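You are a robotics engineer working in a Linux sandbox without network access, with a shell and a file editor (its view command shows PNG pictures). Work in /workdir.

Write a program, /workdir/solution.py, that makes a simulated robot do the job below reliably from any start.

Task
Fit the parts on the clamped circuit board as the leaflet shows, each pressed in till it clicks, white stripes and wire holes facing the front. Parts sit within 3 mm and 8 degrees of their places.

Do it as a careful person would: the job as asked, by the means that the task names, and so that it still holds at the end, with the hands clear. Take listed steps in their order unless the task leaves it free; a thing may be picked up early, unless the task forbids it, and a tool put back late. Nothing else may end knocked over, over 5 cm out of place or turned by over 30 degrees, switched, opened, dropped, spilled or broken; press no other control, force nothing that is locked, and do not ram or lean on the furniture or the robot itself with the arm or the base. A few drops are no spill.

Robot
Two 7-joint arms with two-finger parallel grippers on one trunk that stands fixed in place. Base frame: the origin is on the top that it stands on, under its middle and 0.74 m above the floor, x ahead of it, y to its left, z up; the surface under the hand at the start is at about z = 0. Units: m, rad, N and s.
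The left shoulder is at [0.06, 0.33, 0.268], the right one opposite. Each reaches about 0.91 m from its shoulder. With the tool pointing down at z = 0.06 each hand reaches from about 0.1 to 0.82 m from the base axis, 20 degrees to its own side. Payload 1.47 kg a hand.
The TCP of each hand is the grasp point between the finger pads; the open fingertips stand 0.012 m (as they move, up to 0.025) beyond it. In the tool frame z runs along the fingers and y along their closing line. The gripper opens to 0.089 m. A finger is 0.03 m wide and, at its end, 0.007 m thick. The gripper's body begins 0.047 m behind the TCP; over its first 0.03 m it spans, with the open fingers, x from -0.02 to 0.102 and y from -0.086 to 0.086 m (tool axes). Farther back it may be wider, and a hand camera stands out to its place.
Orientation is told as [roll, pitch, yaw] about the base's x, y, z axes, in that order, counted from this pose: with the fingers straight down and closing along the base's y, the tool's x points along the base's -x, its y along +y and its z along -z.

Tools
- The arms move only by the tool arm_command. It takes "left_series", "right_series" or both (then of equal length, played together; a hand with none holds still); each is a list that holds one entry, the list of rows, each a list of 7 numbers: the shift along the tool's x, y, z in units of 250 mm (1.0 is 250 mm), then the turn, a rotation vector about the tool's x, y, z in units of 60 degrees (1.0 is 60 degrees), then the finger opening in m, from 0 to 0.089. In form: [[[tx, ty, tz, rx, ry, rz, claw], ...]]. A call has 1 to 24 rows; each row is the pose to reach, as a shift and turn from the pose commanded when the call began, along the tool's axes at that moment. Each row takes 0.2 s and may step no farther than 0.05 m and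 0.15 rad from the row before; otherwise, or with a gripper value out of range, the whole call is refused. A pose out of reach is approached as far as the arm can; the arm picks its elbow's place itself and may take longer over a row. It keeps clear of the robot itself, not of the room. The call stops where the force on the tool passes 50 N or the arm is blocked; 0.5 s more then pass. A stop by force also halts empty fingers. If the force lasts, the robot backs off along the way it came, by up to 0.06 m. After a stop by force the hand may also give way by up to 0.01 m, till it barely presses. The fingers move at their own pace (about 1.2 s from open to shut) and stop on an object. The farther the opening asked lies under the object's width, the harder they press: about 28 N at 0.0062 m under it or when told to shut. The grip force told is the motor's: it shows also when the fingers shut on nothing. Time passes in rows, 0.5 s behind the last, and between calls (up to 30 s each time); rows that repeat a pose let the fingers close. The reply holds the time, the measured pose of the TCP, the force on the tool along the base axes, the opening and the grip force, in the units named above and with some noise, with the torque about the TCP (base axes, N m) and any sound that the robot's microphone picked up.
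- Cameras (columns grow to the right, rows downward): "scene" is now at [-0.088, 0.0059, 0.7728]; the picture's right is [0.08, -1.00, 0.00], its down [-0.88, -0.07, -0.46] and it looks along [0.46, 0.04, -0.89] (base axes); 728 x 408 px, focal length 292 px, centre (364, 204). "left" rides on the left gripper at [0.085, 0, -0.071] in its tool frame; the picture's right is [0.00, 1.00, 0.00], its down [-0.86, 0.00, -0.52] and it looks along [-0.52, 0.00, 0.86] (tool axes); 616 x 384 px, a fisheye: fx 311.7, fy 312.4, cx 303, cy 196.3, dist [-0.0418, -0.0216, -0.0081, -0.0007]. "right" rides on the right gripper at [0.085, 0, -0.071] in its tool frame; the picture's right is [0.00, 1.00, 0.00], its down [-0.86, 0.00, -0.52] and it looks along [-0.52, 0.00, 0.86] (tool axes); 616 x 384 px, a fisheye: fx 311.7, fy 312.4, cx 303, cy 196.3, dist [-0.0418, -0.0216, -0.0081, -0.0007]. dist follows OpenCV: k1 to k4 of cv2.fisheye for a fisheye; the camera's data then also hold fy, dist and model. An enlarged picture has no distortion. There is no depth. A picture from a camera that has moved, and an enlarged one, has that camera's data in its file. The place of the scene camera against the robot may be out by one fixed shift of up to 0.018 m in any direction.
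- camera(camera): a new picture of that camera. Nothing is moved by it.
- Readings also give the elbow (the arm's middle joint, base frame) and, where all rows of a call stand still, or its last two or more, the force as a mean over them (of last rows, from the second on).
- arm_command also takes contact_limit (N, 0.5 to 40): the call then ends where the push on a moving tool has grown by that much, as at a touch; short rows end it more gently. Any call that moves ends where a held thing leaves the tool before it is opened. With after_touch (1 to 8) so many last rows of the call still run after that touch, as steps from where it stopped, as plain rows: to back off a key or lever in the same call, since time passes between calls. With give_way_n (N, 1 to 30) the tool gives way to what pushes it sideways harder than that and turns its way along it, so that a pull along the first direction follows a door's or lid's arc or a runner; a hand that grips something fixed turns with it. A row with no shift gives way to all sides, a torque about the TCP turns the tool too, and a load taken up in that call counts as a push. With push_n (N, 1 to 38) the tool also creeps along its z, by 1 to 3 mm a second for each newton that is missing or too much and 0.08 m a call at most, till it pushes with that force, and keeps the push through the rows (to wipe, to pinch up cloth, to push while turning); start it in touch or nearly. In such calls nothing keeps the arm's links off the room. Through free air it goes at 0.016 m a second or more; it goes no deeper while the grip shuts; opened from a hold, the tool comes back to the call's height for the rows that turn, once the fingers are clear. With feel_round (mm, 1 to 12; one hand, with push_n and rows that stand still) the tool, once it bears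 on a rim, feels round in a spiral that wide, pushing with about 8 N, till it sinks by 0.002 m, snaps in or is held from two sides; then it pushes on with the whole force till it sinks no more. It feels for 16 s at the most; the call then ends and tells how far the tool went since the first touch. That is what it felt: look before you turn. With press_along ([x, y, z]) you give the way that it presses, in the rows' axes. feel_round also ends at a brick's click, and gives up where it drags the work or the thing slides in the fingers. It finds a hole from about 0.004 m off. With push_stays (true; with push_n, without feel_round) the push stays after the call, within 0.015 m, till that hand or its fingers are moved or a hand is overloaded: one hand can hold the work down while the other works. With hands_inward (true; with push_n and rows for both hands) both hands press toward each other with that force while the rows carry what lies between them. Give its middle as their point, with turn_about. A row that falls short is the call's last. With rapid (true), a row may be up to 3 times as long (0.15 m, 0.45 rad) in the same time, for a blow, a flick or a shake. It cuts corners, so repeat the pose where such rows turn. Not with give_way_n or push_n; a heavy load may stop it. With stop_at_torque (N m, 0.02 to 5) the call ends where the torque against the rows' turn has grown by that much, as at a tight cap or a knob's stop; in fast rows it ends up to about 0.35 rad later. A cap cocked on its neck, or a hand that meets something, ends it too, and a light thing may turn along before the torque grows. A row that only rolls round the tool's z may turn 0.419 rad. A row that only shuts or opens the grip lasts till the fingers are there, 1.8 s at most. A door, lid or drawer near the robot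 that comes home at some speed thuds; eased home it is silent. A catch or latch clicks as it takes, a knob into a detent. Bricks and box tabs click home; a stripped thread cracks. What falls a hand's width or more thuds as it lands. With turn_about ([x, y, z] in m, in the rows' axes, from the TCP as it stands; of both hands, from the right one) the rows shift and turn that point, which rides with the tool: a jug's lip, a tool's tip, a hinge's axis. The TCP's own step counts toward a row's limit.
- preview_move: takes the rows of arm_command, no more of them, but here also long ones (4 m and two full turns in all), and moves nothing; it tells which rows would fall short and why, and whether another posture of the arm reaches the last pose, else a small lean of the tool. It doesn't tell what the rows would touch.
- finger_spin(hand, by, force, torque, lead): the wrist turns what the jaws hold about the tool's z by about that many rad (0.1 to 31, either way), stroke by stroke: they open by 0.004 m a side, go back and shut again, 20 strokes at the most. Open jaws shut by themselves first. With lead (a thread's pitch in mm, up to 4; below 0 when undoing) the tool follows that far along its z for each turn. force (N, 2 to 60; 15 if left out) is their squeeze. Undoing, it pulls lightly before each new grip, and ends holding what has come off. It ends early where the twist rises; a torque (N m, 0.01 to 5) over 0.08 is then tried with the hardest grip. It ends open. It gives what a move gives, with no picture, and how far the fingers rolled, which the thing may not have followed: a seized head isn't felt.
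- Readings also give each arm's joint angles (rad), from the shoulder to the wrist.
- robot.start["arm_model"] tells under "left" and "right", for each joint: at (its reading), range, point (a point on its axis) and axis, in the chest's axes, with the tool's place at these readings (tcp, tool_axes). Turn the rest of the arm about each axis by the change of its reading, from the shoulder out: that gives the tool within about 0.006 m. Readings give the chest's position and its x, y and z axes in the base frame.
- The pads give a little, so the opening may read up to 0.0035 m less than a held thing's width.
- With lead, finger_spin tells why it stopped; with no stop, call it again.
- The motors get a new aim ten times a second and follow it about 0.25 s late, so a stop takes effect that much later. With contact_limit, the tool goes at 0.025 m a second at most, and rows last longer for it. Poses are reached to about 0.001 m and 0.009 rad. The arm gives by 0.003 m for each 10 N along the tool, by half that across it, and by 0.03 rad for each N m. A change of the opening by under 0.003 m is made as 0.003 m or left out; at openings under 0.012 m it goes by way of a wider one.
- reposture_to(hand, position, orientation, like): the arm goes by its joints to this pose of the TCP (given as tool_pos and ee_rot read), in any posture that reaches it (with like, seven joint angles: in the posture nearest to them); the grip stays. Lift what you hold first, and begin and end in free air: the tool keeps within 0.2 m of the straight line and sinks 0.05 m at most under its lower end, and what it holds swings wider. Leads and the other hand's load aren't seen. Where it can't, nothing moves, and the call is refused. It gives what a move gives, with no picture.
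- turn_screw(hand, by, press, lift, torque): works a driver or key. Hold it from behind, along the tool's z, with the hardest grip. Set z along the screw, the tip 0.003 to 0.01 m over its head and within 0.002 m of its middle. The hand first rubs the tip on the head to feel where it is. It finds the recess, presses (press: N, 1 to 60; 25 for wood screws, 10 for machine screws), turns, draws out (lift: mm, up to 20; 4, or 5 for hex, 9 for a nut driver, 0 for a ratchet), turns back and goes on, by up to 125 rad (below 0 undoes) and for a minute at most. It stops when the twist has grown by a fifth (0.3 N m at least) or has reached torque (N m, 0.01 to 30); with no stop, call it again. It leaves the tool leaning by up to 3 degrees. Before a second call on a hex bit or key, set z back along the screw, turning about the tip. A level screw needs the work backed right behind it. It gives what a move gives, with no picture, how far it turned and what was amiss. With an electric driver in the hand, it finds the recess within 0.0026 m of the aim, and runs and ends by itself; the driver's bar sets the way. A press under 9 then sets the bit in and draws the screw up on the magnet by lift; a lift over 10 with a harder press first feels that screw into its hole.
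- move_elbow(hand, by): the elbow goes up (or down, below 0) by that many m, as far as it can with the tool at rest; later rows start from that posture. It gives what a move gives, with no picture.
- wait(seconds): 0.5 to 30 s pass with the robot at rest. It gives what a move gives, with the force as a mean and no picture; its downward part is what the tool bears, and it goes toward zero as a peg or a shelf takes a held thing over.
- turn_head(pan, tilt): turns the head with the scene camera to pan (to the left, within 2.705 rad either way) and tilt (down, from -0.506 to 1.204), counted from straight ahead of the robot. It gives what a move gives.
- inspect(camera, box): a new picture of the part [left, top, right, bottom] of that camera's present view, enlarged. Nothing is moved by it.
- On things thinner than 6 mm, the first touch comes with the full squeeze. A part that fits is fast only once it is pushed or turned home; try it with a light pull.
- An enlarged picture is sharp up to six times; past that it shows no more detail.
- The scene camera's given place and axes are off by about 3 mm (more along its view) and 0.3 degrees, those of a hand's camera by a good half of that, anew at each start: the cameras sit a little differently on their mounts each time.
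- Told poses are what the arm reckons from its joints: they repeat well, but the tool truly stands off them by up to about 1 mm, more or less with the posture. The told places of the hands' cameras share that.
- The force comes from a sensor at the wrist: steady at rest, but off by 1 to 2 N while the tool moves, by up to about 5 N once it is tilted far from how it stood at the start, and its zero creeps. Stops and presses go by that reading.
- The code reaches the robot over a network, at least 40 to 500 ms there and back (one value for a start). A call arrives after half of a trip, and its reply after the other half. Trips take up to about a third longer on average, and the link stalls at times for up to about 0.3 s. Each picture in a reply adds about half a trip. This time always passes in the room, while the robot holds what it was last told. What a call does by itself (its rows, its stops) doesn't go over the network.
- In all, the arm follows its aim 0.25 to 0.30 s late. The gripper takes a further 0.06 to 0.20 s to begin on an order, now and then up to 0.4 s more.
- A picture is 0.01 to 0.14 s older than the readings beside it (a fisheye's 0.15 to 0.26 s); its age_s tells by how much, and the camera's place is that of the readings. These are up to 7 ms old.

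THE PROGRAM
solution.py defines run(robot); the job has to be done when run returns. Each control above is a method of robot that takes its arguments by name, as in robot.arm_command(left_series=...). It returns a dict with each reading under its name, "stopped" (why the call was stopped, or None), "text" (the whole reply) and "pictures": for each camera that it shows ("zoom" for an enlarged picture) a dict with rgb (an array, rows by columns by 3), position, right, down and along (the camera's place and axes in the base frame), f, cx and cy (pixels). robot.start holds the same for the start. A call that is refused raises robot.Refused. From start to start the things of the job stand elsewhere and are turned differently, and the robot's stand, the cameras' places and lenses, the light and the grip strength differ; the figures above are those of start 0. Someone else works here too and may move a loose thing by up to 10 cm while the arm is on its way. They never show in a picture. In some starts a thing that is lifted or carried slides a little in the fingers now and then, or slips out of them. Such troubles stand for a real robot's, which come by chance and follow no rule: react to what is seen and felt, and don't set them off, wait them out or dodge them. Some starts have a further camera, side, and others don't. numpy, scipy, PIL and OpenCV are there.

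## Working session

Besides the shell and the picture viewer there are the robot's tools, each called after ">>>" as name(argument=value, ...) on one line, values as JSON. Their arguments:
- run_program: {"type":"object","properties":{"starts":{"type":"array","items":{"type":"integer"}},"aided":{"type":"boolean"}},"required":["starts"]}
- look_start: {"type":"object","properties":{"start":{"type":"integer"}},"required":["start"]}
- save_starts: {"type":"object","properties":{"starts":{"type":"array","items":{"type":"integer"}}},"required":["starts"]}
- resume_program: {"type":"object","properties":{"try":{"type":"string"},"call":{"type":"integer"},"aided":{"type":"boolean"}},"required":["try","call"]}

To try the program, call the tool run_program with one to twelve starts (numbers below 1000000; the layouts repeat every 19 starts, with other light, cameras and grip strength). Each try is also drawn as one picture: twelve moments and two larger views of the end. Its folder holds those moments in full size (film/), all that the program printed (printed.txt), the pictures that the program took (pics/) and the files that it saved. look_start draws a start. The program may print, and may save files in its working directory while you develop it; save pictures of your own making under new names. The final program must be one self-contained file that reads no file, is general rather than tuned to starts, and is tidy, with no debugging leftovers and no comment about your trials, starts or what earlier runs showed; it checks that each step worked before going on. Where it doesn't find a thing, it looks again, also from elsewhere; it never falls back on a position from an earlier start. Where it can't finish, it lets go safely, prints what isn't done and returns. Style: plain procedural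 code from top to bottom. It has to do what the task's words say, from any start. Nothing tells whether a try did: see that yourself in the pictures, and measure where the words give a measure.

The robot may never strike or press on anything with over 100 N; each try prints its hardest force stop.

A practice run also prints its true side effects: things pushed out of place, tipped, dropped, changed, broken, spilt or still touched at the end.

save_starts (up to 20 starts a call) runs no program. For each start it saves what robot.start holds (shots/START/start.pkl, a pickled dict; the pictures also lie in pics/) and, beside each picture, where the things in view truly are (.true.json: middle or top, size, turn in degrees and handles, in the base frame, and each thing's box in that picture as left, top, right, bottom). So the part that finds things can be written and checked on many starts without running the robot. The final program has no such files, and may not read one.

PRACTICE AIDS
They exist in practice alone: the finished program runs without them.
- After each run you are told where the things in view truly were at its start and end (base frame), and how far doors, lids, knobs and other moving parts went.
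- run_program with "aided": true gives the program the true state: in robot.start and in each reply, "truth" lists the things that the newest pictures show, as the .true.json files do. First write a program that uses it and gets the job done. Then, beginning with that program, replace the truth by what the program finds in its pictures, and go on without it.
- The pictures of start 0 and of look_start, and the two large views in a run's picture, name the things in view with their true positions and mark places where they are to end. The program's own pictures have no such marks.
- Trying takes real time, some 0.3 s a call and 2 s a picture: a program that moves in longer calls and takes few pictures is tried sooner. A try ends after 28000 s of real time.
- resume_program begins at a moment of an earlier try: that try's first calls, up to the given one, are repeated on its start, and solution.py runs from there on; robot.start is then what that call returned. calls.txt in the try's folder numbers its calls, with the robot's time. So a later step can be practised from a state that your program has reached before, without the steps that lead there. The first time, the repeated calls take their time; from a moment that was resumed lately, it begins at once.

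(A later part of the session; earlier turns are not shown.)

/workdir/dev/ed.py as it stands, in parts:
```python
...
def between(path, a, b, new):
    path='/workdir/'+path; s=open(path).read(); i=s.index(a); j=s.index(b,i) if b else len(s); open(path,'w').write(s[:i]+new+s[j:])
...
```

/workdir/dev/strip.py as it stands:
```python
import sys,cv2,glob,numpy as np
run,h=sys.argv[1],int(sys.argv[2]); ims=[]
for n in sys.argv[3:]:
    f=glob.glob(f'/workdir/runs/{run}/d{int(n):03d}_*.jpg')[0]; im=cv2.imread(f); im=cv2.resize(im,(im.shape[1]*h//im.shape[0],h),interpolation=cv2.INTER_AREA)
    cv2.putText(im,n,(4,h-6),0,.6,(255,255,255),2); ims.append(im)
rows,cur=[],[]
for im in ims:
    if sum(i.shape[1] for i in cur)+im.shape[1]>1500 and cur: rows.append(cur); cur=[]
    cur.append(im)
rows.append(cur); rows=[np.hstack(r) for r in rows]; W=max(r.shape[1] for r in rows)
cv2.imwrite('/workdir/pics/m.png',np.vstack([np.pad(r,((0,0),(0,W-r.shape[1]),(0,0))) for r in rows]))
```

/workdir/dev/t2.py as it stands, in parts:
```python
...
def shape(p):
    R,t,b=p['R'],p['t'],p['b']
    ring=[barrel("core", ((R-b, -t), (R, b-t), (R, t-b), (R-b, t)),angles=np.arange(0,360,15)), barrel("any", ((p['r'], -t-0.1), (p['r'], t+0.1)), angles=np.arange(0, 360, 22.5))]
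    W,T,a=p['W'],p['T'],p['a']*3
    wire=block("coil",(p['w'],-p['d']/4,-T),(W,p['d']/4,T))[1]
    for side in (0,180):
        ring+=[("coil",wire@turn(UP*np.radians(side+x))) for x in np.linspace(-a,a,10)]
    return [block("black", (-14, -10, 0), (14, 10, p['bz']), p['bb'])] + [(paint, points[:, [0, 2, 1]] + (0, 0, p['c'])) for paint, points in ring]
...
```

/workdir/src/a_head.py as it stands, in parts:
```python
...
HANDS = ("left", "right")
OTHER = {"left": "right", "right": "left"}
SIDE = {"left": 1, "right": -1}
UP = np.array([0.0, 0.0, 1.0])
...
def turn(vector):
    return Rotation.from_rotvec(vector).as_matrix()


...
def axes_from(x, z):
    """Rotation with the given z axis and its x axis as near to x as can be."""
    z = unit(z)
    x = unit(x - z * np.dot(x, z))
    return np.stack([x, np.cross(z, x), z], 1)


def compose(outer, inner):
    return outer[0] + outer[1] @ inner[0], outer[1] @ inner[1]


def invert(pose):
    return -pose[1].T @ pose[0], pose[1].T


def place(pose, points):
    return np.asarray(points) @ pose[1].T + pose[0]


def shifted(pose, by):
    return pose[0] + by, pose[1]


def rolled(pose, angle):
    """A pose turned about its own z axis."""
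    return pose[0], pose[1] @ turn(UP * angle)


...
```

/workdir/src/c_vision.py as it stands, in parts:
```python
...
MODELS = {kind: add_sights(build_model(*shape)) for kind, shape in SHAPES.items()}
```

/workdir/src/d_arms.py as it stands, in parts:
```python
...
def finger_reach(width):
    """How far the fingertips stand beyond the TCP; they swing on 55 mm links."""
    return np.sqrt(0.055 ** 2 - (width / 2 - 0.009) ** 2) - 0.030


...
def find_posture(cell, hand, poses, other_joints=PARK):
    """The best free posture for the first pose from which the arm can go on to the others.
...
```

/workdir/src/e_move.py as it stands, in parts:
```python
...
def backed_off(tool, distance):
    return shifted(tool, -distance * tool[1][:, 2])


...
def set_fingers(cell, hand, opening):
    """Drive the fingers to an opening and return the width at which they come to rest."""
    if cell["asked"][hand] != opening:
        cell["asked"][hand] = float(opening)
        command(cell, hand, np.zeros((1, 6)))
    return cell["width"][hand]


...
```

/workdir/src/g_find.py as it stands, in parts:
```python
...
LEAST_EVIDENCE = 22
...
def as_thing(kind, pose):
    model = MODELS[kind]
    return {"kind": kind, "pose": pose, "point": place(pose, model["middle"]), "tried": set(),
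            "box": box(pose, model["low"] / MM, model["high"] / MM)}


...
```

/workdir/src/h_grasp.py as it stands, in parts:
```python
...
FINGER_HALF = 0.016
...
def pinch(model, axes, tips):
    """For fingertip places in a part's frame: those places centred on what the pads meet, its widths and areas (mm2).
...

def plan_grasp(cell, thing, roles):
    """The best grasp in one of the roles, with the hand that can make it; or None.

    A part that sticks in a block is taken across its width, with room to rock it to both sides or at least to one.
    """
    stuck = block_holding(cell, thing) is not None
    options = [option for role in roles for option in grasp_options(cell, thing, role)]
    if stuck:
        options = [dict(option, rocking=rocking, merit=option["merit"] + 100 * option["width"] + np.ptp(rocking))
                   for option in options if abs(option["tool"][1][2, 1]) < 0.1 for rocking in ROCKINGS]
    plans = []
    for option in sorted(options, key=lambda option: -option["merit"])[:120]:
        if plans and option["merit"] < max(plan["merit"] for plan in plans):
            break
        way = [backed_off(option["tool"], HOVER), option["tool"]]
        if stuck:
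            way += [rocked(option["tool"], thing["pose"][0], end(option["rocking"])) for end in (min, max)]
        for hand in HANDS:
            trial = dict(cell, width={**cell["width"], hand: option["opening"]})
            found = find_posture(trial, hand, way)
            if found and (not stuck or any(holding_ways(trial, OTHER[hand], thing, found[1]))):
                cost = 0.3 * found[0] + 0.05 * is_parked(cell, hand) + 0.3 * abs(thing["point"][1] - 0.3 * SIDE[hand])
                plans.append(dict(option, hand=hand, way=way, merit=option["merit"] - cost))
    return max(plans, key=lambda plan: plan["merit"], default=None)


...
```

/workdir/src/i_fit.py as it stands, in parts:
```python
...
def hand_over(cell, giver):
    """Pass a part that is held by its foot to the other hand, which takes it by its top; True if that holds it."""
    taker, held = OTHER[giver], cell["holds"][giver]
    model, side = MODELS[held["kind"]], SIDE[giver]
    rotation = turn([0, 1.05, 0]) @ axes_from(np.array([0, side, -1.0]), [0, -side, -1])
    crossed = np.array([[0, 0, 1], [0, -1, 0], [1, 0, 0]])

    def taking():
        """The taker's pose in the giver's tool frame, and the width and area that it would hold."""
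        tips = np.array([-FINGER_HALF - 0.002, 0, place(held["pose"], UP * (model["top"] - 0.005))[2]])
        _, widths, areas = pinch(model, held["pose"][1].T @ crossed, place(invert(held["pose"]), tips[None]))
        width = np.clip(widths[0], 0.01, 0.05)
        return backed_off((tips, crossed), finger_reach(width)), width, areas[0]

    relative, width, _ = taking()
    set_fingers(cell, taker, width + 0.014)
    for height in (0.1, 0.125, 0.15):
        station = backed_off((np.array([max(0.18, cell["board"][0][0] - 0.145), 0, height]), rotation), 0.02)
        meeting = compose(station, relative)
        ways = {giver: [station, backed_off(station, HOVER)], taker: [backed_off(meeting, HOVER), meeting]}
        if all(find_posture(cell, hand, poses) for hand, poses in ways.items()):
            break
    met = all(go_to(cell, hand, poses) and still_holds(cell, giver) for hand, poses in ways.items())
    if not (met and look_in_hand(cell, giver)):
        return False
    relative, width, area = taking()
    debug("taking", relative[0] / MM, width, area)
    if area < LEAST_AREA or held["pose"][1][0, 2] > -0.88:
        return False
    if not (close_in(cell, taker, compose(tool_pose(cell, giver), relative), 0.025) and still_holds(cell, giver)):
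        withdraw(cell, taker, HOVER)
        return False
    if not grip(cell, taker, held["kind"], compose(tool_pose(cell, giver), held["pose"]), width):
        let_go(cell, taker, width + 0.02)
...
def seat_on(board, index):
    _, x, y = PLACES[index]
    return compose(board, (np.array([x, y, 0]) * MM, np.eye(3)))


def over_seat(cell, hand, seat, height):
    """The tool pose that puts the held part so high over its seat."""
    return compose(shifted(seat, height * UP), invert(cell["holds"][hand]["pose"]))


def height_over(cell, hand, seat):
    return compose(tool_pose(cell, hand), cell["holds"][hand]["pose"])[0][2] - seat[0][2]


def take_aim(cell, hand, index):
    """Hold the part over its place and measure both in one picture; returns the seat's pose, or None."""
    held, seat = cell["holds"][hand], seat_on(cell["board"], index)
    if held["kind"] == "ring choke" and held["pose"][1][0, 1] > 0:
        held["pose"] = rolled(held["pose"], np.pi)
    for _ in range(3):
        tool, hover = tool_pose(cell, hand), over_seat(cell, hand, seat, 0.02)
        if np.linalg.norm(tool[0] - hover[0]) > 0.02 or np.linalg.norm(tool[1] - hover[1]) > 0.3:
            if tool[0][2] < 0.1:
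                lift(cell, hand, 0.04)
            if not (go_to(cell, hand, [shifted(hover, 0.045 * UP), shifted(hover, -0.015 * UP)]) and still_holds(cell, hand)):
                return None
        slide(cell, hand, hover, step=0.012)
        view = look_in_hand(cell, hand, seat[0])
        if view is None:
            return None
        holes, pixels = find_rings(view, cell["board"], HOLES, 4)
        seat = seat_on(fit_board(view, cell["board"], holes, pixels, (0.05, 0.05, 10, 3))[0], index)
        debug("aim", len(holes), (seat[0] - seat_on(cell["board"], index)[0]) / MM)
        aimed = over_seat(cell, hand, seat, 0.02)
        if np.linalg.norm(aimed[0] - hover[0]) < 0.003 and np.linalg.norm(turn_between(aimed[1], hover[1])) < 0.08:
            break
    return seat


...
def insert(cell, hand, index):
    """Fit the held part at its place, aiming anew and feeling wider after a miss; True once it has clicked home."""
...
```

```bash
cd /workdir; python dev/story.py '056*' | cut -c1-330
```

```text
## 110
   3:film@218 E92 fooR i75 i62 i68 d-0.7 h0 h2 CLICK
   4:outp@283 E76 fooR i38 i32 d0.2 h0 h2 CLICK
   8:tran@544 E129 topR LOST noway MAP e*9 MAP e*5 MAP e MAP e*5 E130 fooL i148 i195 d-0.1 h0 CLICK
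## 112
   0:main@30 E85 fooL e MAP E84 fooL i63 i112 d-0.6 h0 CLICK
   4:outp@315 E63 fooR i26 i28 i28 d-3.6 h0 h2 CLICK
   6:ring@441 E73 anyL put E74 anyL put E74 fooL i73 i35 i38 d2.2 h0 h2 CLICK
   8:tran@605 E169 anyR put E164 anyR LOST MAP E151 fooR i148 i177 i180 d0.2 h0 CLICK
## 113
   6:ring@411 E105 fooL i81 i31 d0.7 h0 h2 CLICK
   8:tran@555 E189 anyR put E126 anyR put E173 topR i183 d-0.3 h0 CLICK
   9:bulk@638 E83 fooR i70 i65 i67 d-0.7 h0 h2 i64 i66 d-1.5 h0 h3 i67 i78 d-1.5 h0 h4 i58 put E111 fooL i72 i76 i76 d-1.6 h0 CLICK
## 114
   3:film@194 E98 fooR short E95 fooR i78 i64 i73 d-1.6 h0 CLICK
   10:bulk@631 E101 fooL refused i78 i80 i79 d-1.3 h0 CLICK
## 115
   0:main@30 E91 anyL put E75 fooR e MAP E80 anyL put E74 fooL i57 i63 i66 d0.3 h0 CLICK
   5:outp@456 E63 fooR i28 i34 i37 d-1.6 h0 h2 i41 htips MAP E74 anyR put E71 fooR i38 i54 d-0.5 h0 CLICK
   6:ring@634 e E77 fooL i80 i51 d1.4 h0 h2 i46 i45 d-0.3 h0 CLICK
   7:tran@734 E29 fooL E65 fooR E2 MAP E23 anyR E7 MAP E49 anyL E41 anyR E3 MAP E40 anyR E17 MAP E17 e MAP E115 fooR noway LOST MAP E110 fooR i94 i57 i56 d-1.9 h0 CLICK
   8:tran@1079 E159 topR noway LOST MAP E157 fooR i166 i183 d0.4 h0 CLICK
   9:bulk@1184 E102 fooL i60 i64 i66 d-1.6 h0 h2 i68 i69 d-1.9 h0 h3 i67 i66 d-1.2 h0 h4 i68 htips CLICK
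## 116
   1:outp@84 E61 fooL i34 put E107 fooR i75 i42 i42 d-0.9 h0 CLICK
   2:dimm@179 E87 anyR e MAP E75 anyR put E93 fooR i59 i33 d0.9 h0 CLICK
## 117
   5:outp@364 E74 anyL put E87 anyL put E91 fooL i37 i35 i34 d-2.1 h0 CLICK
## 118
   1:outp@93 E49 fooR e MAP E89 e E129 E91 E77 E87 E13 E21 MAP E70 fooR i37 i59 d-0.3 h0 CLICK
   6:ring@532 E63 anyR short E65 anyL put E69 fooL i73 i42 d2.5 h0 CLICK
   10:bulk@813 E88 fooL i68 i69 i67 d-2.3 h0 h2 i59 i70 d-1.6 h0 h3 CLICK
## 119
   0:main@30 E84 anyR e MAP E90 anyR put E72 fooR i64 put E83 fooR i76 put E123 anyR put E123 fooR i105 put E82 fooL i71 i109 i115 d-0.5 h0 CLICK
   2:dimm@355 E86 anyR put E82 fooR refused i45 put E90 fooR i41 i25 d0.7 h0 CLICK
   3:film@466 E91 anyL nopath refused put E89 fooR i64 put E81 anyR put E81 anyR put E87 fooR i66 put E90 fooL i68 i66 i55 d-1.5 h0 CLICK
## 120
   4:outp@274 E68 anyR put E68 anyR put E66 fooR i39 i31 d-1.3 h0 CLICK
## 122
   3:film@273 E91 fooR i66 i57 i68 d11.1 LOST MAP E79 fooL i72 i57 i66 d-1.5 h0 CLICK
   5:outp@462 E71 fooR i35 i24 i26 d-2.3 h0 h2
   9:bulk@702 e*3 E99 fooL refused i72 i73 i78 d-1.1 h0 CLICK
## 123
   4:outp@284 E67 fooR i21 i30 i31 d-2.7 h0 h2 CLICK
   5:outp@347 E65 anyR put E63 fooR i13 i25 i25 d-2.6 h0 h2 i23 htips MAP E40 E24 topL i25 d-0.5 h0 h2 CLICK
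```

```bash
cd /workdir; sed -n '/===== 7/,/===== 8/p' runs/056_start115/log.txt | grep -E "examine|last look|close in|grip|LOST|plan" | cut -c1-170 | head -50; echo; sed -n '/===== 0/,/===== 1/p' runs/056_start119/log.txt | grep -E "examine|in hand|taking|close in|grip|LOST|refused|no way" | cut -c1-150 | head -50
```

```text
741 examine d056 transistor cooler [0.328 0.005 0.021] -> transistor cooler 29 [0.316 0.018 0.024] tilt 104
741 plan transistor cooler {'merit': np.float64(2.861146433723287), 'tips': array([0.317, 0.   , 0.018]), 'width': np.float64(0.016000000000000007), 'opening': np.float64
748 last look d057 left -23.0 [ 2.1 -2.1 -0. ] [ 0.  -0.   0.1]
755 examine d058 transistor cooler [0.316 0.018 0.024] -> transistor cooler 65 [0.311 0.033 0.05 ] tilt 74
755 plan transistor cooler {'merit': np.float64(2.8025634348098594), 'tips': array([0.313, 0.045, 0.036]), 'width': np.float64(0.016000000000000007), 'opening': np.float6
763 last look d059 right -61.0 [-3.1  0.2 -0. ] [-0.   0.   0.2]
770 examine d060 transistor cooler [0.311 0.033 0.05 ] -> transistor cooler 2 [0.314 0.035 0.046] tilt 70
800 examine d062 transistor cooler [0.328 0.005 0.021] -> transistor cooler 23 [0.317 0.023 0.019] tilt 77
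800 plan transistor cooler {'merit': np.float64(2.91808203115804), 'tips': array([0.313, 0.023, 0.031]), 'width': np.float64(0.011000000000000001), 'opening': np.float64(
804 last look d063 right -36.0 [ 1.1  1.2 -0. ] [ 0.  -0.  -0.1]
811 examine d064 transistor cooler [0.317 0.023 0.019] -> transistor cooler 7 [0.348 0.012 0.026] tilt 69
842 examine d066 transistor cooler [0.328 0.005 0.021] -> transistor cooler 49 [0.317 0.022 0.017] tilt 76
842 plan transistor cooler {'merit': np.float64(2.7536479743928357), 'tips': array([0.313, 0.017, 0.028]), 'width': np.float64(0.011000000000000001), 'opening': np.float6
849 last look d067 left -11.0 [2.4 0.  0. ] [ 0.   0.  -0.2]
856 examine d068 transistor cooler [0.317 0.022 0.017] -> transistor cooler 41 [0.316 0.023 0.017] tilt 72
856 plan transistor cooler {'merit': np.float64(2.3776302953399915), 'tips': array([0.312, 0.018, 0.03 ]), 'width': np.float64(0.011000000000000001), 'opening': np.float6
863 last look d069 right -47.0 [ 0.2 -1.3  0. ] [0. 0. 0.]
870 examine d070 transistor cooler [0.316 0.023 0.017] -> transistor cooler 3 [0.352 0.012 0.026] tilt 106
901 examine d072 transistor cooler [0.327 0.005 0.021] -> transistor cooler 40 [0.317 0.022 0.017] tilt 76
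901 plan transistor cooler {'merit': np.float64(2.5939215977709393), 'tips': array([0.313, 0.018, 0.028]), 'width': np.float64(0.011000000000000003), 'opening': np.float6
905 last look d073 right -38.0 [ 1.4 -1.3  0. ] [-0.   0.   0.1]
912 examine d074 transistor cooler [0.317 0.022 0.017] -> transistor cooler 17 [0.352 0.012 0.026] tilt 107
942 examine d076 transistor cooler [0.327 0.005 0.021] -> transistor cooler 17 [0.314 0.024 0.045] tilt 125
950 examine d077 transistor cooler [0.367 0.302 0.012] -> None -99
980 examine d079 transistor cooler [0.219 0.172 0.012] -> transistor cooler 115 [0.221 0.175 0.007] tilt 90
980 plan transistor cooler {'merit': np.float64(2.9791709493564564), 'tips': array([0.23 , 0.188, 0.002]), 'width': np.float64(0.03400000000000001), 'opening': np.float64
984 last look d080 right 127.0 [-0.7 -0.6  0. ] [-0.   0.1  0.2]
986 close in None [-0.2 -0.   0.1]
987 grip right transistor cooler 0.034 0.0341 28.4
990 LOST right transistor cooler [0.255 0.113 0.098]
1025 examine d082 transistor cooler [0.236 0.148 0.012] -> transistor cooler 110 [0.237 0.149 0.007] tilt 91
1025 plan transistor cooler {'merit': np.float64(2.950466347563109), 'tips': array([0.25 , 0.159, 0.002]), 'width': np.float64(0.03400000000000001), 'opening': np.float64
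1033 last look d083 right 105.0 [-0.9  0.3  0. ] [-0.   0.1 -0. ]
1035 close in None [-0.1 -0.5 -0.8]
1036 grip right transistor cooler 0.034 0.0341 27.5
1046 close in None [-0.7 -0.6  0.3]
1047 grip left transistor cooler 0.034 0.0341 28.0

37 examine d002 mains terminal [0.13  0.228 0.012] -> mains terminal 84 [0.133 0.23  0.006] tilt 91
50 examine d004 mains terminal [0.133 0.23  0.006] -> None -99
82 examine d006 mains terminal [0.186 0.246 0.012] -> mains terminal 90 [0.19  0.247 0.006] tilt 91
88 close in None [0.3 0.  0.4]
89 grip right mains terminal 0.026 0.026 27.9
103 examine d008 mains terminal [ 0.34  -0.32   0.012] -> mains terminal 72 [ 0.34  -0.32   0.007] tilt 86
109 close in None [ 0.7 -0.4 -0.3]
110 grip right mains terminal 0.026 0.026 27.8
118 in hand d010 right 64.0 [-0.3  0.2  0.2] [ 0.   1.8 -0. ]
118 taking [-42.854   0.     22.564] 0.026010367843758497 76.0
120 close in None [-0.2 -0.3 -0.3]
121 grip left mains terminal 0.026 0.026 27.6
143 examine d011 mains terminal [ 0.34  -0.38   0.012] -> mains terminal 83 [ 0.344 -0.377  0.006] tilt 90
149 close in None [ 0.5 -0.6 -0.1]
150 grip right mains terminal 0.026 0.026 27.6
158 in hand d013 right 76.0 [-0.2  0.1 -0.1] [-0.  -0.1  0. ]
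158 taking [-42.854   0.     19.536] 0.026000428003197483 80.0
160 close in None [ 0.1  0.5 -0.1]
161 grip left mains terminal 0.026 0.026 28.2
181 examine d014 mains terminal [ 0.3   -0.46   0.012] -> mains terminal 123 [ 0.299 -0.453  0.006] tilt 90
187 close in None [-0.6 -0.5  0.2]
188 grip right mains terminal 0.026 0.026 28.0
201 examine d016 mains terminal [ 0.28  -0.5    0.012] -> mains terminal 123 [ 0.282 -0.502  0.006] tilt 90
207 close in None [-0.1  0.   0.6]
208 grip right mains terminal 0.026 0.026 28.1
215 in hand d018 right 105.0 [-0.3  0.1  0.1] [ 0.  -0.9  0. ]
215 taking [-42.854   0.     19.737] 0.02600158380784657 72.0
217 close in None [0.6 0.6 0.1]
218 grip left mains terminal 0.026 0.026 27.8
239 examine d019 mains terminal [ 0.34  -0.32   0.012] -> mains terminal 82 [ 0.345 -0.316  0.006] tilt 90
248 close in None [ 0.  -0.4  0.7]
249 grip left mains terminal 0.026 0.026 27.7
257 in hand d021 left 71.0 [ 0.   0.1 -0.1] [ 0.  -0.5 -0. ]
257 taking [-42.854   0.     20.048] 0.02600640048322602 68.0
259 close in None [-0.   0.4  0.7]
260 grip right mains terminal 0.026 0.026 28.0
269 in hand d022 right 109.0 [-2.3  0.1  3. ] [-0.   0.3  0. ]
272 in hand d023 right 115.0 [ 0.2  0.  -0.1] [-0.   0.1  0. ]
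```

```bash
cd /workdir; python dev/strip.py 056_start115 300 56 58 66 68; sed -n '121,136p' runs/056_start119/trace.txt | cut -c1-170;  grep -E "^12[1-9] " runs/056_start119/log.txt | cut -c1-170
```

```text
121 w218 t239.5 arm_command l1x[0.0, 0.0, 0.0, 0.0, 0.0, 0.0, 0.0] | l p[205.0, 32.0, 115.2] F[0.2, 0.1, -0.3] w26.0 g27.6 
122 w219 t241.0 arm_command r1x[0.0, 0.0, 0.0, 0.0, 0.0, 0.0, 40.0] | r p[192.1, -14.3, 107.6] F[-0.5, -0.9, -0.4] w40.0 g0.0 
123 w220 t242.6 arm_command r4x[-0.0, -0.0, -45.0, 0.0, 0.0, 0.0, 40.0] | r p[220.2, -46.5, 123.2] F[-0.5, -0.8, -0.6] w40.0 g0.0 
124 w222 t245.0 reposture_to | r p[348.1, -372.0, 220.7] F[0.1, -0.5, -0.2] w40.0 g0.1 
125 w224 t247.7 reposture_to | r p[100.3, -660.7, 218.1] F[-0.1, -0.1, 0.2] w40.0 g0.1 
126 w226 t249.2 reposture_to | l p[205.7, 31.9, 164.8] F[0.0, 0.0, -0.8] w26.0 g27.7 
127 w228 t252.4 reposture_to | l p[353.8, -366.0, 129.0] F[-0.1, 1.0, -0.2] w26.0 g27.8 
128 w230 t253.8 reposture_to | l p[353.8, -366.2, 79.9] F[-0.3, 0.2, -0.3] w26.0 g28.1 
129 w231 t255.6 arm_command l1x[27.9, -0.0, 27.4, 0.0, -0.1, 0.0, 0.0] | l p[354.3, -367.1, 41.0] F[0.0, 0.2, -0.4] w26.0 g27.8 
130 w233 t257.7 arm_command l6x[10.9, -1.0, 10.6, 0.0, -0.2, 0.0, 0.0] contact_limit=4 | l p[353.8, -367.0, 28.6] F[0.9, 0.6, 2.6] w26.0 g27.8 
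131 w234 t259.2 arm_command l1x[0.0, 0.0, 0.0, 0.0, 0.0, 0.0, 40.0] | l p[353.5, -367.3, 27.9] F[0.6, -0.8, 2.4] w40.0 g0.0 
132 w235 t261.5 arm_command l3x[0.0, -0.0, -45.0, 0.0, 0.0, 0.0, 40.0] | l p[375.6, -343.1, 55.2] F[-0.1, 0.4, 0.1] w40.0 g0.1 
133 w236 t263.7 arm_command r1x[0.0, 0.0, 0.0, 0.0, 0.0, 0.0, 89.0] | r p[100.9, -660.6, 218.2] F[-0.3, 0.2, 0.1] w88.8 g0.0 
134 w238 t265.6 reposture_to | l p[545.8, -265.8, 280.7] F[-0.2, 0.2, -0.3] w40.0 g0.1 
135 w239 t268.2 reposture_to | l p[631.7, 505.3, 398.9] F[0.5, -0.3, 0.2] w40.0 g0.0 
136 w241 t271.4 reposture_to | l p[7.7, 694.8, 408.3] F[0.8, -0.2, -0.1] w40.0 g0.0 
121 grip left mains terminal 0.026 0.026 27.6
```

View /workdir/pics/m.png

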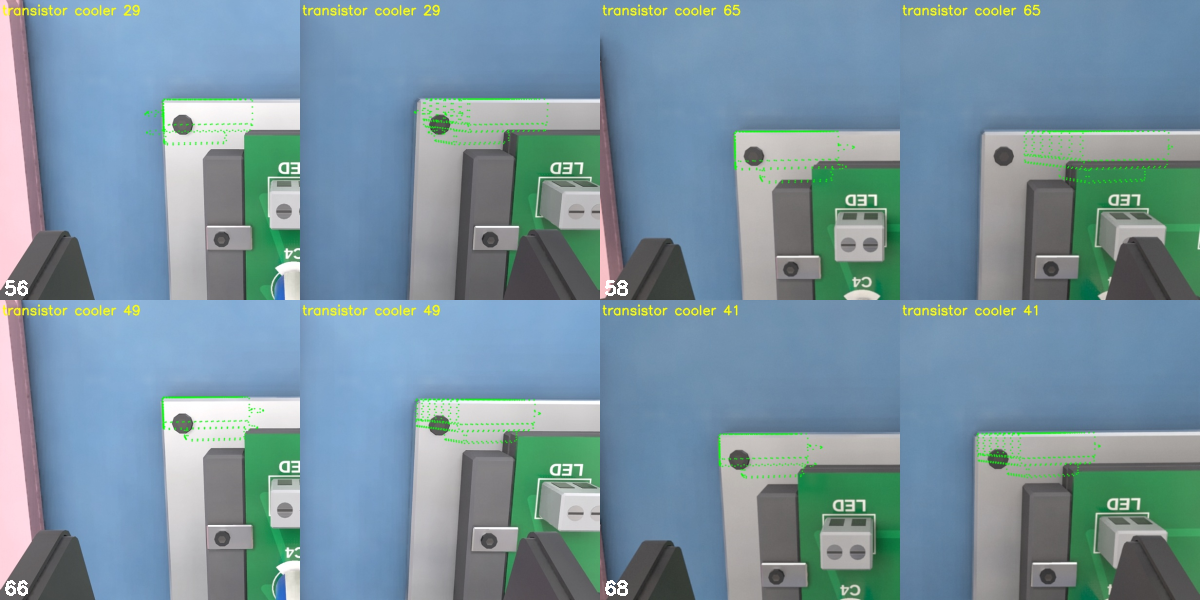

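```bash
cd /workdir; for r in 113:9 115:9 118:10; do s=${r%:*}; p=${r#*:}; echo "== $s"; sed -n "/===== $p /,/===== $((p+1)) /p" runs/056_start$s/log.txt | grep -E "in hand|aim|depth|hop|felt|rolled|True" | cut -c1-140 | head -34; done
```

```text
== 113
660 rolled 73 63
660 in hand d052 right 70.0 [ 0.1 -0.1  0.1] [1.3 0.  0. ]
673 rolled 66 67
673 in hand d053 left 65.0 [-3.  -0.1  2.7] [ 0.1  0.4 -0. ]
673 aim 1 [ 1.004 -0.701  0.   ]
676 rolled 68 68
676 in hand d054 left 67.0 [-0.1 -0.1 -0.3] [ 0.1 -0.2 -0. ]
676 aim 1 [ 1.054 -0.803  0.   ]
682 depth bulk capacitor -0.7270092381946123
684 hop 0 [-0.1  0.1 10.8]
691 hop 2 [-0.8  0.3  6.6]
692 felt None [-0.2 -0.6  5.7]
708 rolled 64 64
708 in hand d055 left 64.0 [ 0.4  0.  -7.8] [ 0.  -1.4  0. ]
712 rolled 68 69
712 in hand d056 left 66.0 [ 0.1  0.1 -0.1] [ 0.  -0.2 -0. ]
712 aim 1 [ 0.931 -0.617  0.   ]
718 depth bulk capacitor -1.5148291545734136
720 hop 0 [ 0.5  0.4 11.7]
728 hop 3 [ 1.2 -0.   6.2]
729 felt None [-10.3   1.4   5.2]
746 rolled 68 68
746 in hand d057 left 67.0 [-1.7 -0.1 -7.9] [-0.   2.3 -0. ]
750 rolled 78 77
750 in hand d058 left 78.0 [-0.1  0.   0. ] [-0.   0.1 -0. ]
750 aim 1 [ 0.973 -0.797  0.   ]
756 depth bulk capacitor -1.4921120361192381
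758 hop 0 [ 0.1  0.9 11. ]
765 hop 4 [ 0.8 -0.4  6.2]
766 felt None [-9.7  2.4  5.4]
781 rolled 58 57
781 in hand d059 left 58.0 [-4.1  0.1 -1.9] [-0.   1.3  0. ]
812 rolled 72 75
812 in hand d062 left 72.0 [ 0.  -0.1  0.1] [0.2 0.  0. ]
== 115
1207 rolled 66 62
1207 in hand d096 left 60.0 [-0.8  0.1 -0.5] [-3.   0.8  0. ]
1219 rolled 65 66
1219 in hand d097 right 64.0 [-2.8 -0.1  3.2] [ 0.   0.2 -0. ]
1219 aim 1 [-0.423 -0.123  0.   ]
1222 rolled 66 66
1222 in hand d098 right 66.0 [ 0.1 -0.   0.1] [ 0.   0.1 -0. ]
1222 aim 1 [-0.042 -0.245  0.   ]
1228 depth bulk capacitor -1.5536421945465204
1230 hop 0 [-0.1 -0.1 10.9]
1236 hop 2 [ 0.2 -0.3  7.9]
1237 felt None [0.5 0.7 7.1]
1246 rolled 68 67
1246 in hand d099 right 68.0 [-3.2  0.   2. ] [  0.  -12.1  -0. ]
1246 aim 2 [-0.113  0.09   0.   ]
1249 rolled 69 69
1249 in hand d100 right 69.0 [ 0.  -0.  -0.1] [-0. -0. -0.]
1249 aim 1 [-0.051  0.07  -0.   ]
1255 depth bulk capacitor -1.8940989957383305
1257 hop 0 [-0.  -0.2 11.5]
1261 hop 3 [ 0.7 -0.   6.2]
1262 felt None [ 1.  -1.1  6.8]
1277 rolled 67 66
1277 in hand d101 right 67.0 [ 2.   0.1 -6.6] [ 0.   0.6 -0. ]
1281 rolled 66 66
1281 in hand d102 right 66.0 [-0.2  0.1  0. ] [ 0.   0.3 -0. ]
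1281 aim 1 [-0.086  0.063 -0.   ]
1287 depth bulk capacitor -1.2425442399226303
1289 hop 0 [ 0.5  0.4 11.7]
1295 hop 4 [ 0.4 -0.2  7.2]
1296 felt None [ 0.3 -0.1  5.8]
1311 rolled 68 62
1311 in hand d103 right 68.0 [ 0.5 -0.1 -4.6] [-0.  12.1 -0. ]
1316 hop tips [0. 0. 0.]
== 118
837 rolled 72 65
837 in hand d068 left 68.0 [-0.4  0.2  0. ] [ 2.   0.9 -0.1]
849 rolled 70 69
849 in hand d069 right 69.0 [-3.2 -0.1  2.8] [-0.   1.9 -0. ]
849 aim 1 [ 0.22  -0.502  0.   ]
852 rolled 67 68
852 in hand d070 right 67.0 [ 0.1 -0.   0. ] [-0.   0.2 -0. ]
852 aim 1 [ 0.111 -0.605  0.   ]
858 depth bulk capacitor -2.2592278873988043
860 hop 0 [ 0.4  0.3 10.5]
866 hop 2 [-0.5 -0.7  6.6]
867 felt None [ 5.3 -7.2  5. ]
885 rolled 59 56
885 in hand d071 right 59.0 [-1.8 -0.1 -7.4] [ 0.   0.5 -0. ]
889 rolled 70 69
889 in hand d072 right 70.0 [-0.1  0.1  0.1] [ 0.  -0.2 -0. ]
889 aim 1 [ 0.253 -0.71   0.   ]
895 depth bulk capacitor -1.6434081356978494
897 hop 0 [-0.3 -0.1 10.7]
903 hop 3 [-0.1  0.1  7.5]
904 felt None [-0.   0.6  5.1]
915 step [ -4.8  -8.1 -16.9] [-0.8 -1.6 -3. ] [ 3.5  4.7 14.8] True
```

```bash
cd /workdir; python dev/strip.py 056_start113 490 52 54 58; cp pics/m.png pics/m1.png; python dev/strip.py 056_start115 490 96 98 102; python -c "
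import cv2,numpy as np
a,b=cv2.imread('pics/m1.png'),cv2.imread('pics/m.png'); w=min(a.shape[1],b.shape[1]); cv2.imwrite('pics/m.png',np.vstack([a[:,:w],b[:,:w]]))"; sed -n "/===== 9 /,/===== 10 /p" runs/056_start113/log.txt | grep -E "step" | head -14 | cut -c1-110
```

```text
678 step [ 0.2 -0.1  7.6] [-0.2  0.3  7.7] [0.1 0.1 0. ] False
679 step [ 0.3 -0.3  5.6] [0.  0.3 6.2] [0.4 0.1 0.2] False
680 step [ 0.3 -0.5  3.6] [0.2 0.1 5.3] [-0.5  0.9  2.8] False
681 step [-0.2  0.1  1.6] [ 0.5 -0.2  5.3] [-1.3  1.9  6.1] False
685 step [-0.   0.   8.8] [-0.1 -0.3  9.4] [0.1 0.1 0. ] False
686 step [0.  0.2 6.8] [ 0.  -0.3  7.4] [ 0.  -0.1  0.1] False
687 step [0.  0.4 4.8] [-0.7 -0.3  5.9] [-2.4 -0.8  2.3] False
688 step [-0.9  0.7  2.8] [-0.8 -0.2  5.9] [-2.1 -0.8  4.2] False
689 step [-1.7  1.   0.8] [-0.9 -0.2  5.9] [-1.9  0.5  7.4] False
690 step [-2.5  1.5 -1.2] [-0.8 -0.2  5.9] [-3.2  1.9 11.3] False
693 step [0.  0.  3.7] [ 0.2 -0.5  5.7] [-1.2  0.9  3.7] False
694 step [-0.6  0.6  1.7] [ 0.1 -0.4  5.7] [-1.   1.1  6.4] False
695 step [-1.3  1.3 -0.3] [ 0.  -0.4  5.7] [-0.5  0.5  8.7] False
696 step [-1.8  1.8 -2.3] [ 0.2 -0.5  5.6] [-1.5  1.7 12.2] False
```

View /workdir/pics/m.png

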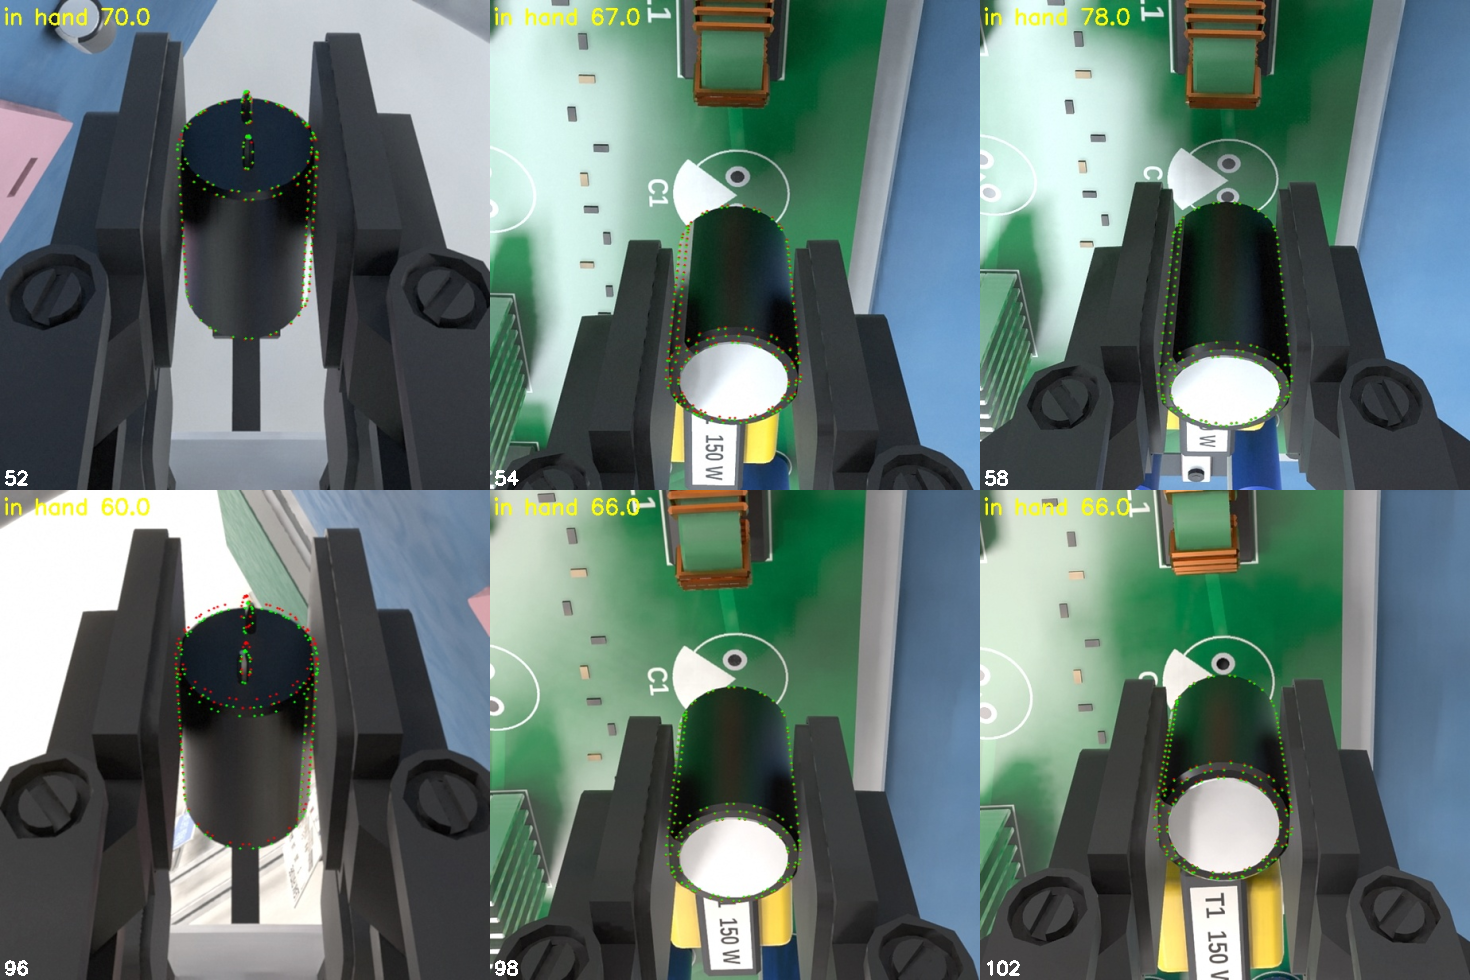

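```bash
cd /workdir; cat > /tmp/e.py <<'E'
import sys; sys.path.insert(0,'dev'); from ed import *
# the hand that ends up with the part has to reach its seat
sub(G,'''def plan_grasp(cell, thing, roles):
''','''def taking_pose(held):
    """For a part held by its foot: the other hand's pose in the holder's tool frame, and the width and area it would hold."""
    model, crossed = MODELS[held["kind"]], np.array([[0, 0, 1], [0, -1, 0], [1, 0, 0]])
    tips = np.array([-FINGER_HALF - 0.002, 0, place(held["pose"], UP * (model["top"] - 0.005))[2]])
    _, widths, areas = pinch(model, held["pose"][1].T @ crossed, place(invert(held["pose"]), tips[None]))
    width = np.clip(widths[0], 0.01, 0.05)
    return backed_off((tips, crossed), finger_reach(width)), width, areas[0]


def over_seat(held, seat, height):
    """The tool pose that puts a held part so high over its seat; the choke, which fits both ways round, goes the easier one."""
    turned = held["kind"] == "ring choke" and held["pose"][1][0, 1] > 0
    return compose(shifted(seat, height * UP), invert(rolled(held["pose"], np.pi * turned)))


def way_to_seat(held, seat):
    return [over_seat(held, seat, height) for height in (0.065, 0.005)]


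def can_reach_seat(cell, hand, thing, option):
    """Whether the hand that has the part in the end, if one hand takes it so, could bring it to its seat."""
    held = {"kind": thing["kind"], "pose": compose(invert(option["tool"]), thing["pose"])}
    if option["role"] == "foot":
        hand, held = OTHER[hand], dict(held, pose=compose(invert(taking_pose(held)[0]), held["pose"]))
    laden = dict(cell, holds={hand: held, OTHER[hand]: None}, width=dict.fromkeys(HANDS, option["width"]))
    return find_posture(laden, hand, way_to_seat(held, cell["seat"])) is not None


def plan_grasp(cell, thing, roles):
''')
sub(G,'''                plans.append(dict(option, hand=hand''','''                if option["role"] != "anyhow" and not can_reach_seat(cell, hand, thing, option):
                    cost += 1.5
                plans.append(dict(option, hand=hand''')
between(I,'''    model, side = MODELS[held["kind"]], SIDE[giver]
''','''    set_fingers(cell, taker, width + 0.014)''','''    rotation = turn([0, 1.05, 0]) @ axes_from(np.array([0, SIDE[giver], -1.0]), [0, -SIDE[giver], -1])
    relative, width, _ = taking_pose(held)
''')
sub(I,'relative, width, area = taking()','relative, width, area = taking_pose(held)')
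between(I,'def over_seat(','def height_over(','')
sub(I,'''    if held["kind"] == "ring choke" and held["pose"][1][0, 1] > 0:
        held["pose"] = rolled(held["pose"], np.pi)
''','')
sub(I,'[shifted(hover, 0.045 * UP), shifted(hover, -0.015 * UP)]','way_to_seat(held, seat)')
E
grep -n "over_seat\|seat_on" src/*.py dev/dbg.py
```

```text
src/i_fit.py:47:def seat_on(board, index):
src/i_fit.py:52:def over_seat(cell, hand, seat, height):
src/i_fit.py:63:    held, seat = cell["holds"][hand], seat_on(cell["board"], index)
src/i_fit.py:67:        tool, hover = tool_pose(cell, hand), over_seat(cell, hand, seat, 0.02)
src/i_fit.py:78:        seat = seat_on(fit_board(view, cell["board"], holes, pixels, (0.05, 0.05, 10, 3))[0], index)
src/i_fit.py:79:        debug("aim", len(holes), (seat[0] - seat_on(cell["board"], index)[0]) / MM)
src/i_fit.py:80:        aimed = over_seat(cell, hand, seat, 0.02)
src/i_fit.py:113:    beside = over_seat(cell, hand, compose(seat, (aside, np.eye(3))), 0)
src/i_fit.py:138:    home = over_seat(cell, hand, seat, 0)
src/i_fit.py:197:                cell["fitted"].append(as_thing(kind, seat_on(cell["board"], index)))
```

```bash
cd /workdir; python - <<'E'
s=open('/tmp/e.py').read()
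s=s.replace('''    """The tool pose that puts a held part so high over its seat; the choke, which fits both ways round, goes the easier one."""
    turned = held["kind"] == "ring choke" and held["pose"][1][0, 1] > 0
    return compose(shifted(seat, height * UP), invert(rolled(held["pose"], np.pi * turned)))
''','''    """The tool pose that puts a held part so high over its seat."""
    return compose(shifted(seat, height * UP), invert(held["pose"]))


def choose_front(held):
    """The choke fits both ways round: count as its front the side that is easier for the hand."""
    if held["kind"] == "ring choke" and held["pose"][1][0, 1] > 0:
        held["pose"] = rolled(held["pose"], np.pi)
''')
s=s.replace('''    laden = dict(cell, holds''','''    choose_front(held)
    laden = dict(cell, holds''')
s=s.replace("""        held["pose"] = rolled(held["pose"], np.pi)
''','')""","""        held["pose"] = rolled(held["pose"], np.pi)
''','''    choose_front(held)
''')""")
s+='''
sub(I,'over_seat(cell, hand, seat, 0.02)\\n        if np.linalg.norm(tool[0]','over_seat(held, seat, 0.02)\\n        if np.linalg.norm(tool[0]')
sub(I,'aimed = over_seat(cell, hand,','aimed = over_seat(held,')
sub(I,'beside = over_seat(cell, hand,','beside = over_seat(held,')
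sub(I,'home = over_seat(cell, hand,','home = over_seat(cell["holds"][hand],')
sub(I,'cell["fitted"].append(as_thing(kind, seat_on(cell["board"], index)))','cell["fitted"].append(as_thing(kind, cell["seat"]))')
sub(I,"""    cell["failed"], cell["shyness"] = {hand: [] for hand in HANDS}, 0
""","""    cell.update(seat=seat_on(cell["board"], index), failed={hand: [] for hand in HANDS}, shyness=0, unseen=[])
""")
sub(G,"""    if score < 0.3 * LEAST_EVIDENCE:
        return False
""","""    if score < 0.3 * LEAST_EVIDENCE:
        cell["unseen"].append(thing["point"])
        return False
""")
sub(F,\'\'\'    """Look closely at the loose things that are not too unlike a kind, till one proves to be of it."""
\'\'\',\'\'\'    """Look closely at the loose things that are not too unlike a kind, till one proves to be of it.

    A place where the hand has more than once come for a part and seen none is put off.
    """
\'\'\')
sub(F,"""        if spot["kind"]:
            return 0.3
""","""        in_vain = sum(np.linalg.norm((point - spot["point"])[:2]) < 0.04 for point in cell["unseen"])
        if in_vain > 1 or spot["kind"]:
            return max(0.3, 2.5 * (in_vain - 1) + 0.3)
""")
'''
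open('/tmp/e.py','w').write(s)
E
python /tmp/e.py; diff keep/src056/i_fit.py src/i_fit.py; sed -n '/^def search_spots/,/^def search_fixture/p' src/g_find.py
```

```text
10,21c10,11
<     model, side = MODELS[held["kind"]], SIDE[giver]
<     rotation = turn([0, 1.05, 0]) @ axes_from(np.array([0, side, -1.0]), [0, -side, -1])
<     crossed = np.array([[0, 0, 1], [0, -1, 0], [1, 0, 0]])
< 
<     def taking():
<         """The taker's pose in the giver's tool frame, and the width and area that it would hold."""
<         tips = np.array([-FINGER_HALF - 0.002, 0, place(held["pose"], UP * (model["top"] - 0.005))[2]])
<         _, widths, areas = pinch(model, held["pose"][1].T @ crossed, place(invert(held["pose"]), tips[None]))
<         width = np.clip(widths[0], 0.01, 0.05)
<         return backed_off((tips, crossed), finger_reach(width)), width, areas[0]
< 
<     relative, width, _ = taking()
---
>     rotation = turn([0, 1.05, 0]) @ axes_from(np.array([0, SIDE[giver], -1.0]), [0, -SIDE[giver], -1])
>     relative, width, _ = taking_pose(held)
32c22
<     relative, width, area = taking()
---
>     relative, width, area = taking_pose(held)
52,56d41
< def over_seat(cell, hand, seat, height):
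<     """The tool pose that puts the held part so high over its seat."""
<     return compose(shifted(seat, height * UP), invert(cell["holds"][hand]["pose"]))
< 
< 
64,65c49
<     if held["kind"] == "ring choke" and held["pose"][1][0, 1] > 0:
<         held["pose"] = rolled(held["pose"], np.pi)
---
>     choose_front(held)
67c51
<         tool, hover = tool_pose(cell, hand), over_seat(cell, hand, seat, 0.02)
---
>         tool, hover = tool_pose(cell, hand), over_seat(held, seat, 0.02)
71c55
<             if not (go_to(cell, hand, [shifted(hover, 0.045 * UP), shifted(hover, -0.015 * UP)]) and still_holds(cell, hand)):
---
>             if not (go_to(cell, hand, way_to_seat(held, seat)) and still_holds(cell, hand)):
80c64
<         aimed = over_seat(cell, hand, seat, 0.02)
---
>         aimed = over_seat(held, seat, 0.02)
113c97
<     beside = over_seat(cell, hand, compose(seat, (aside, np.eye(3))), 0)
---
>     beside = over_seat(held, compose(seat, (aside, np.eye(3))), 0)
138c122
<     home = over_seat(cell, hand, seat, 0)
---
>     home = over_seat(cell["holds"][hand], seat, 0)
176c160
<     cell["failed"], cell["shyness"] = {hand: [] for hand in HANDS}, 0
---
>     cell.update(seat=seat_on(cell["board"], index), failed={hand: [] for hand in HANDS}, shyness=0, unseen=[])
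197c181
<                 cell["fitted"].append(as_thing(kind, seat_on(cell["board"], index)))
---
>                 cell["fitted"].append(as_thing(kind, cell["seat"]))
def search_spots(cell, kind, limit):
    """Look closely at the loose things that are not too unlike a kind, till one proves to be of it.

    A place where the hand has more than once come for a part and seen none is put off.
    """
    def rank(spot):
        if kind in spot["tried"] or spot["kind"] not in (None, kind):
            return np.inf
        in_vain = sum(np.linalg.norm((point - spot["point"])[:2]) < 0.04 for point in cell["unseen"])
        if in_vain > 1 or spot["kind"]:
            return max(0.3, 2.5 * (in_vain - 1) + 0.3)
        doubt = unlikeness(spot, kind) + max(0, 3 - 6 * spot["strength"])
        doubt += 3 * (box_distance(spot["point"], cell["tall"]) < 0.02 or spot["point"][0] < 0.04)
        return doubt * (0.3 if spot.get("fresh") else 1) * (0.3 if floor_under(cell, spot["point"]) > 0.02 else 1)

    around = 0.018 * np.array([(0, 0, 0), (1, 0, 0), (-1, 0, 0), (0, 1, 0), (0, -1, 0)])
    for _ in range(7):
        if cell["stale"]:
            survey_again(cell)
        spot = min(cell["loose"], key=rank, default=None)
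        if spot is None or rank(spot) > limit:
            break
        expected = spot["kind"] or (not spot.get("fresh") and rank(spot) < 2)
        spot["tried"].add(kind)
        score, pose, found = examine(cell, kind, spot["point"] + around, SURE_EVIDENCE)
        if score > LEAST_EVIDENCE:
            thing = enter(cell, found, pose)
            if found == kind:
                return thing
        elif expected:
            cell["stale"] = True
    return None


def search_fixture(cell, kind, sections):
```

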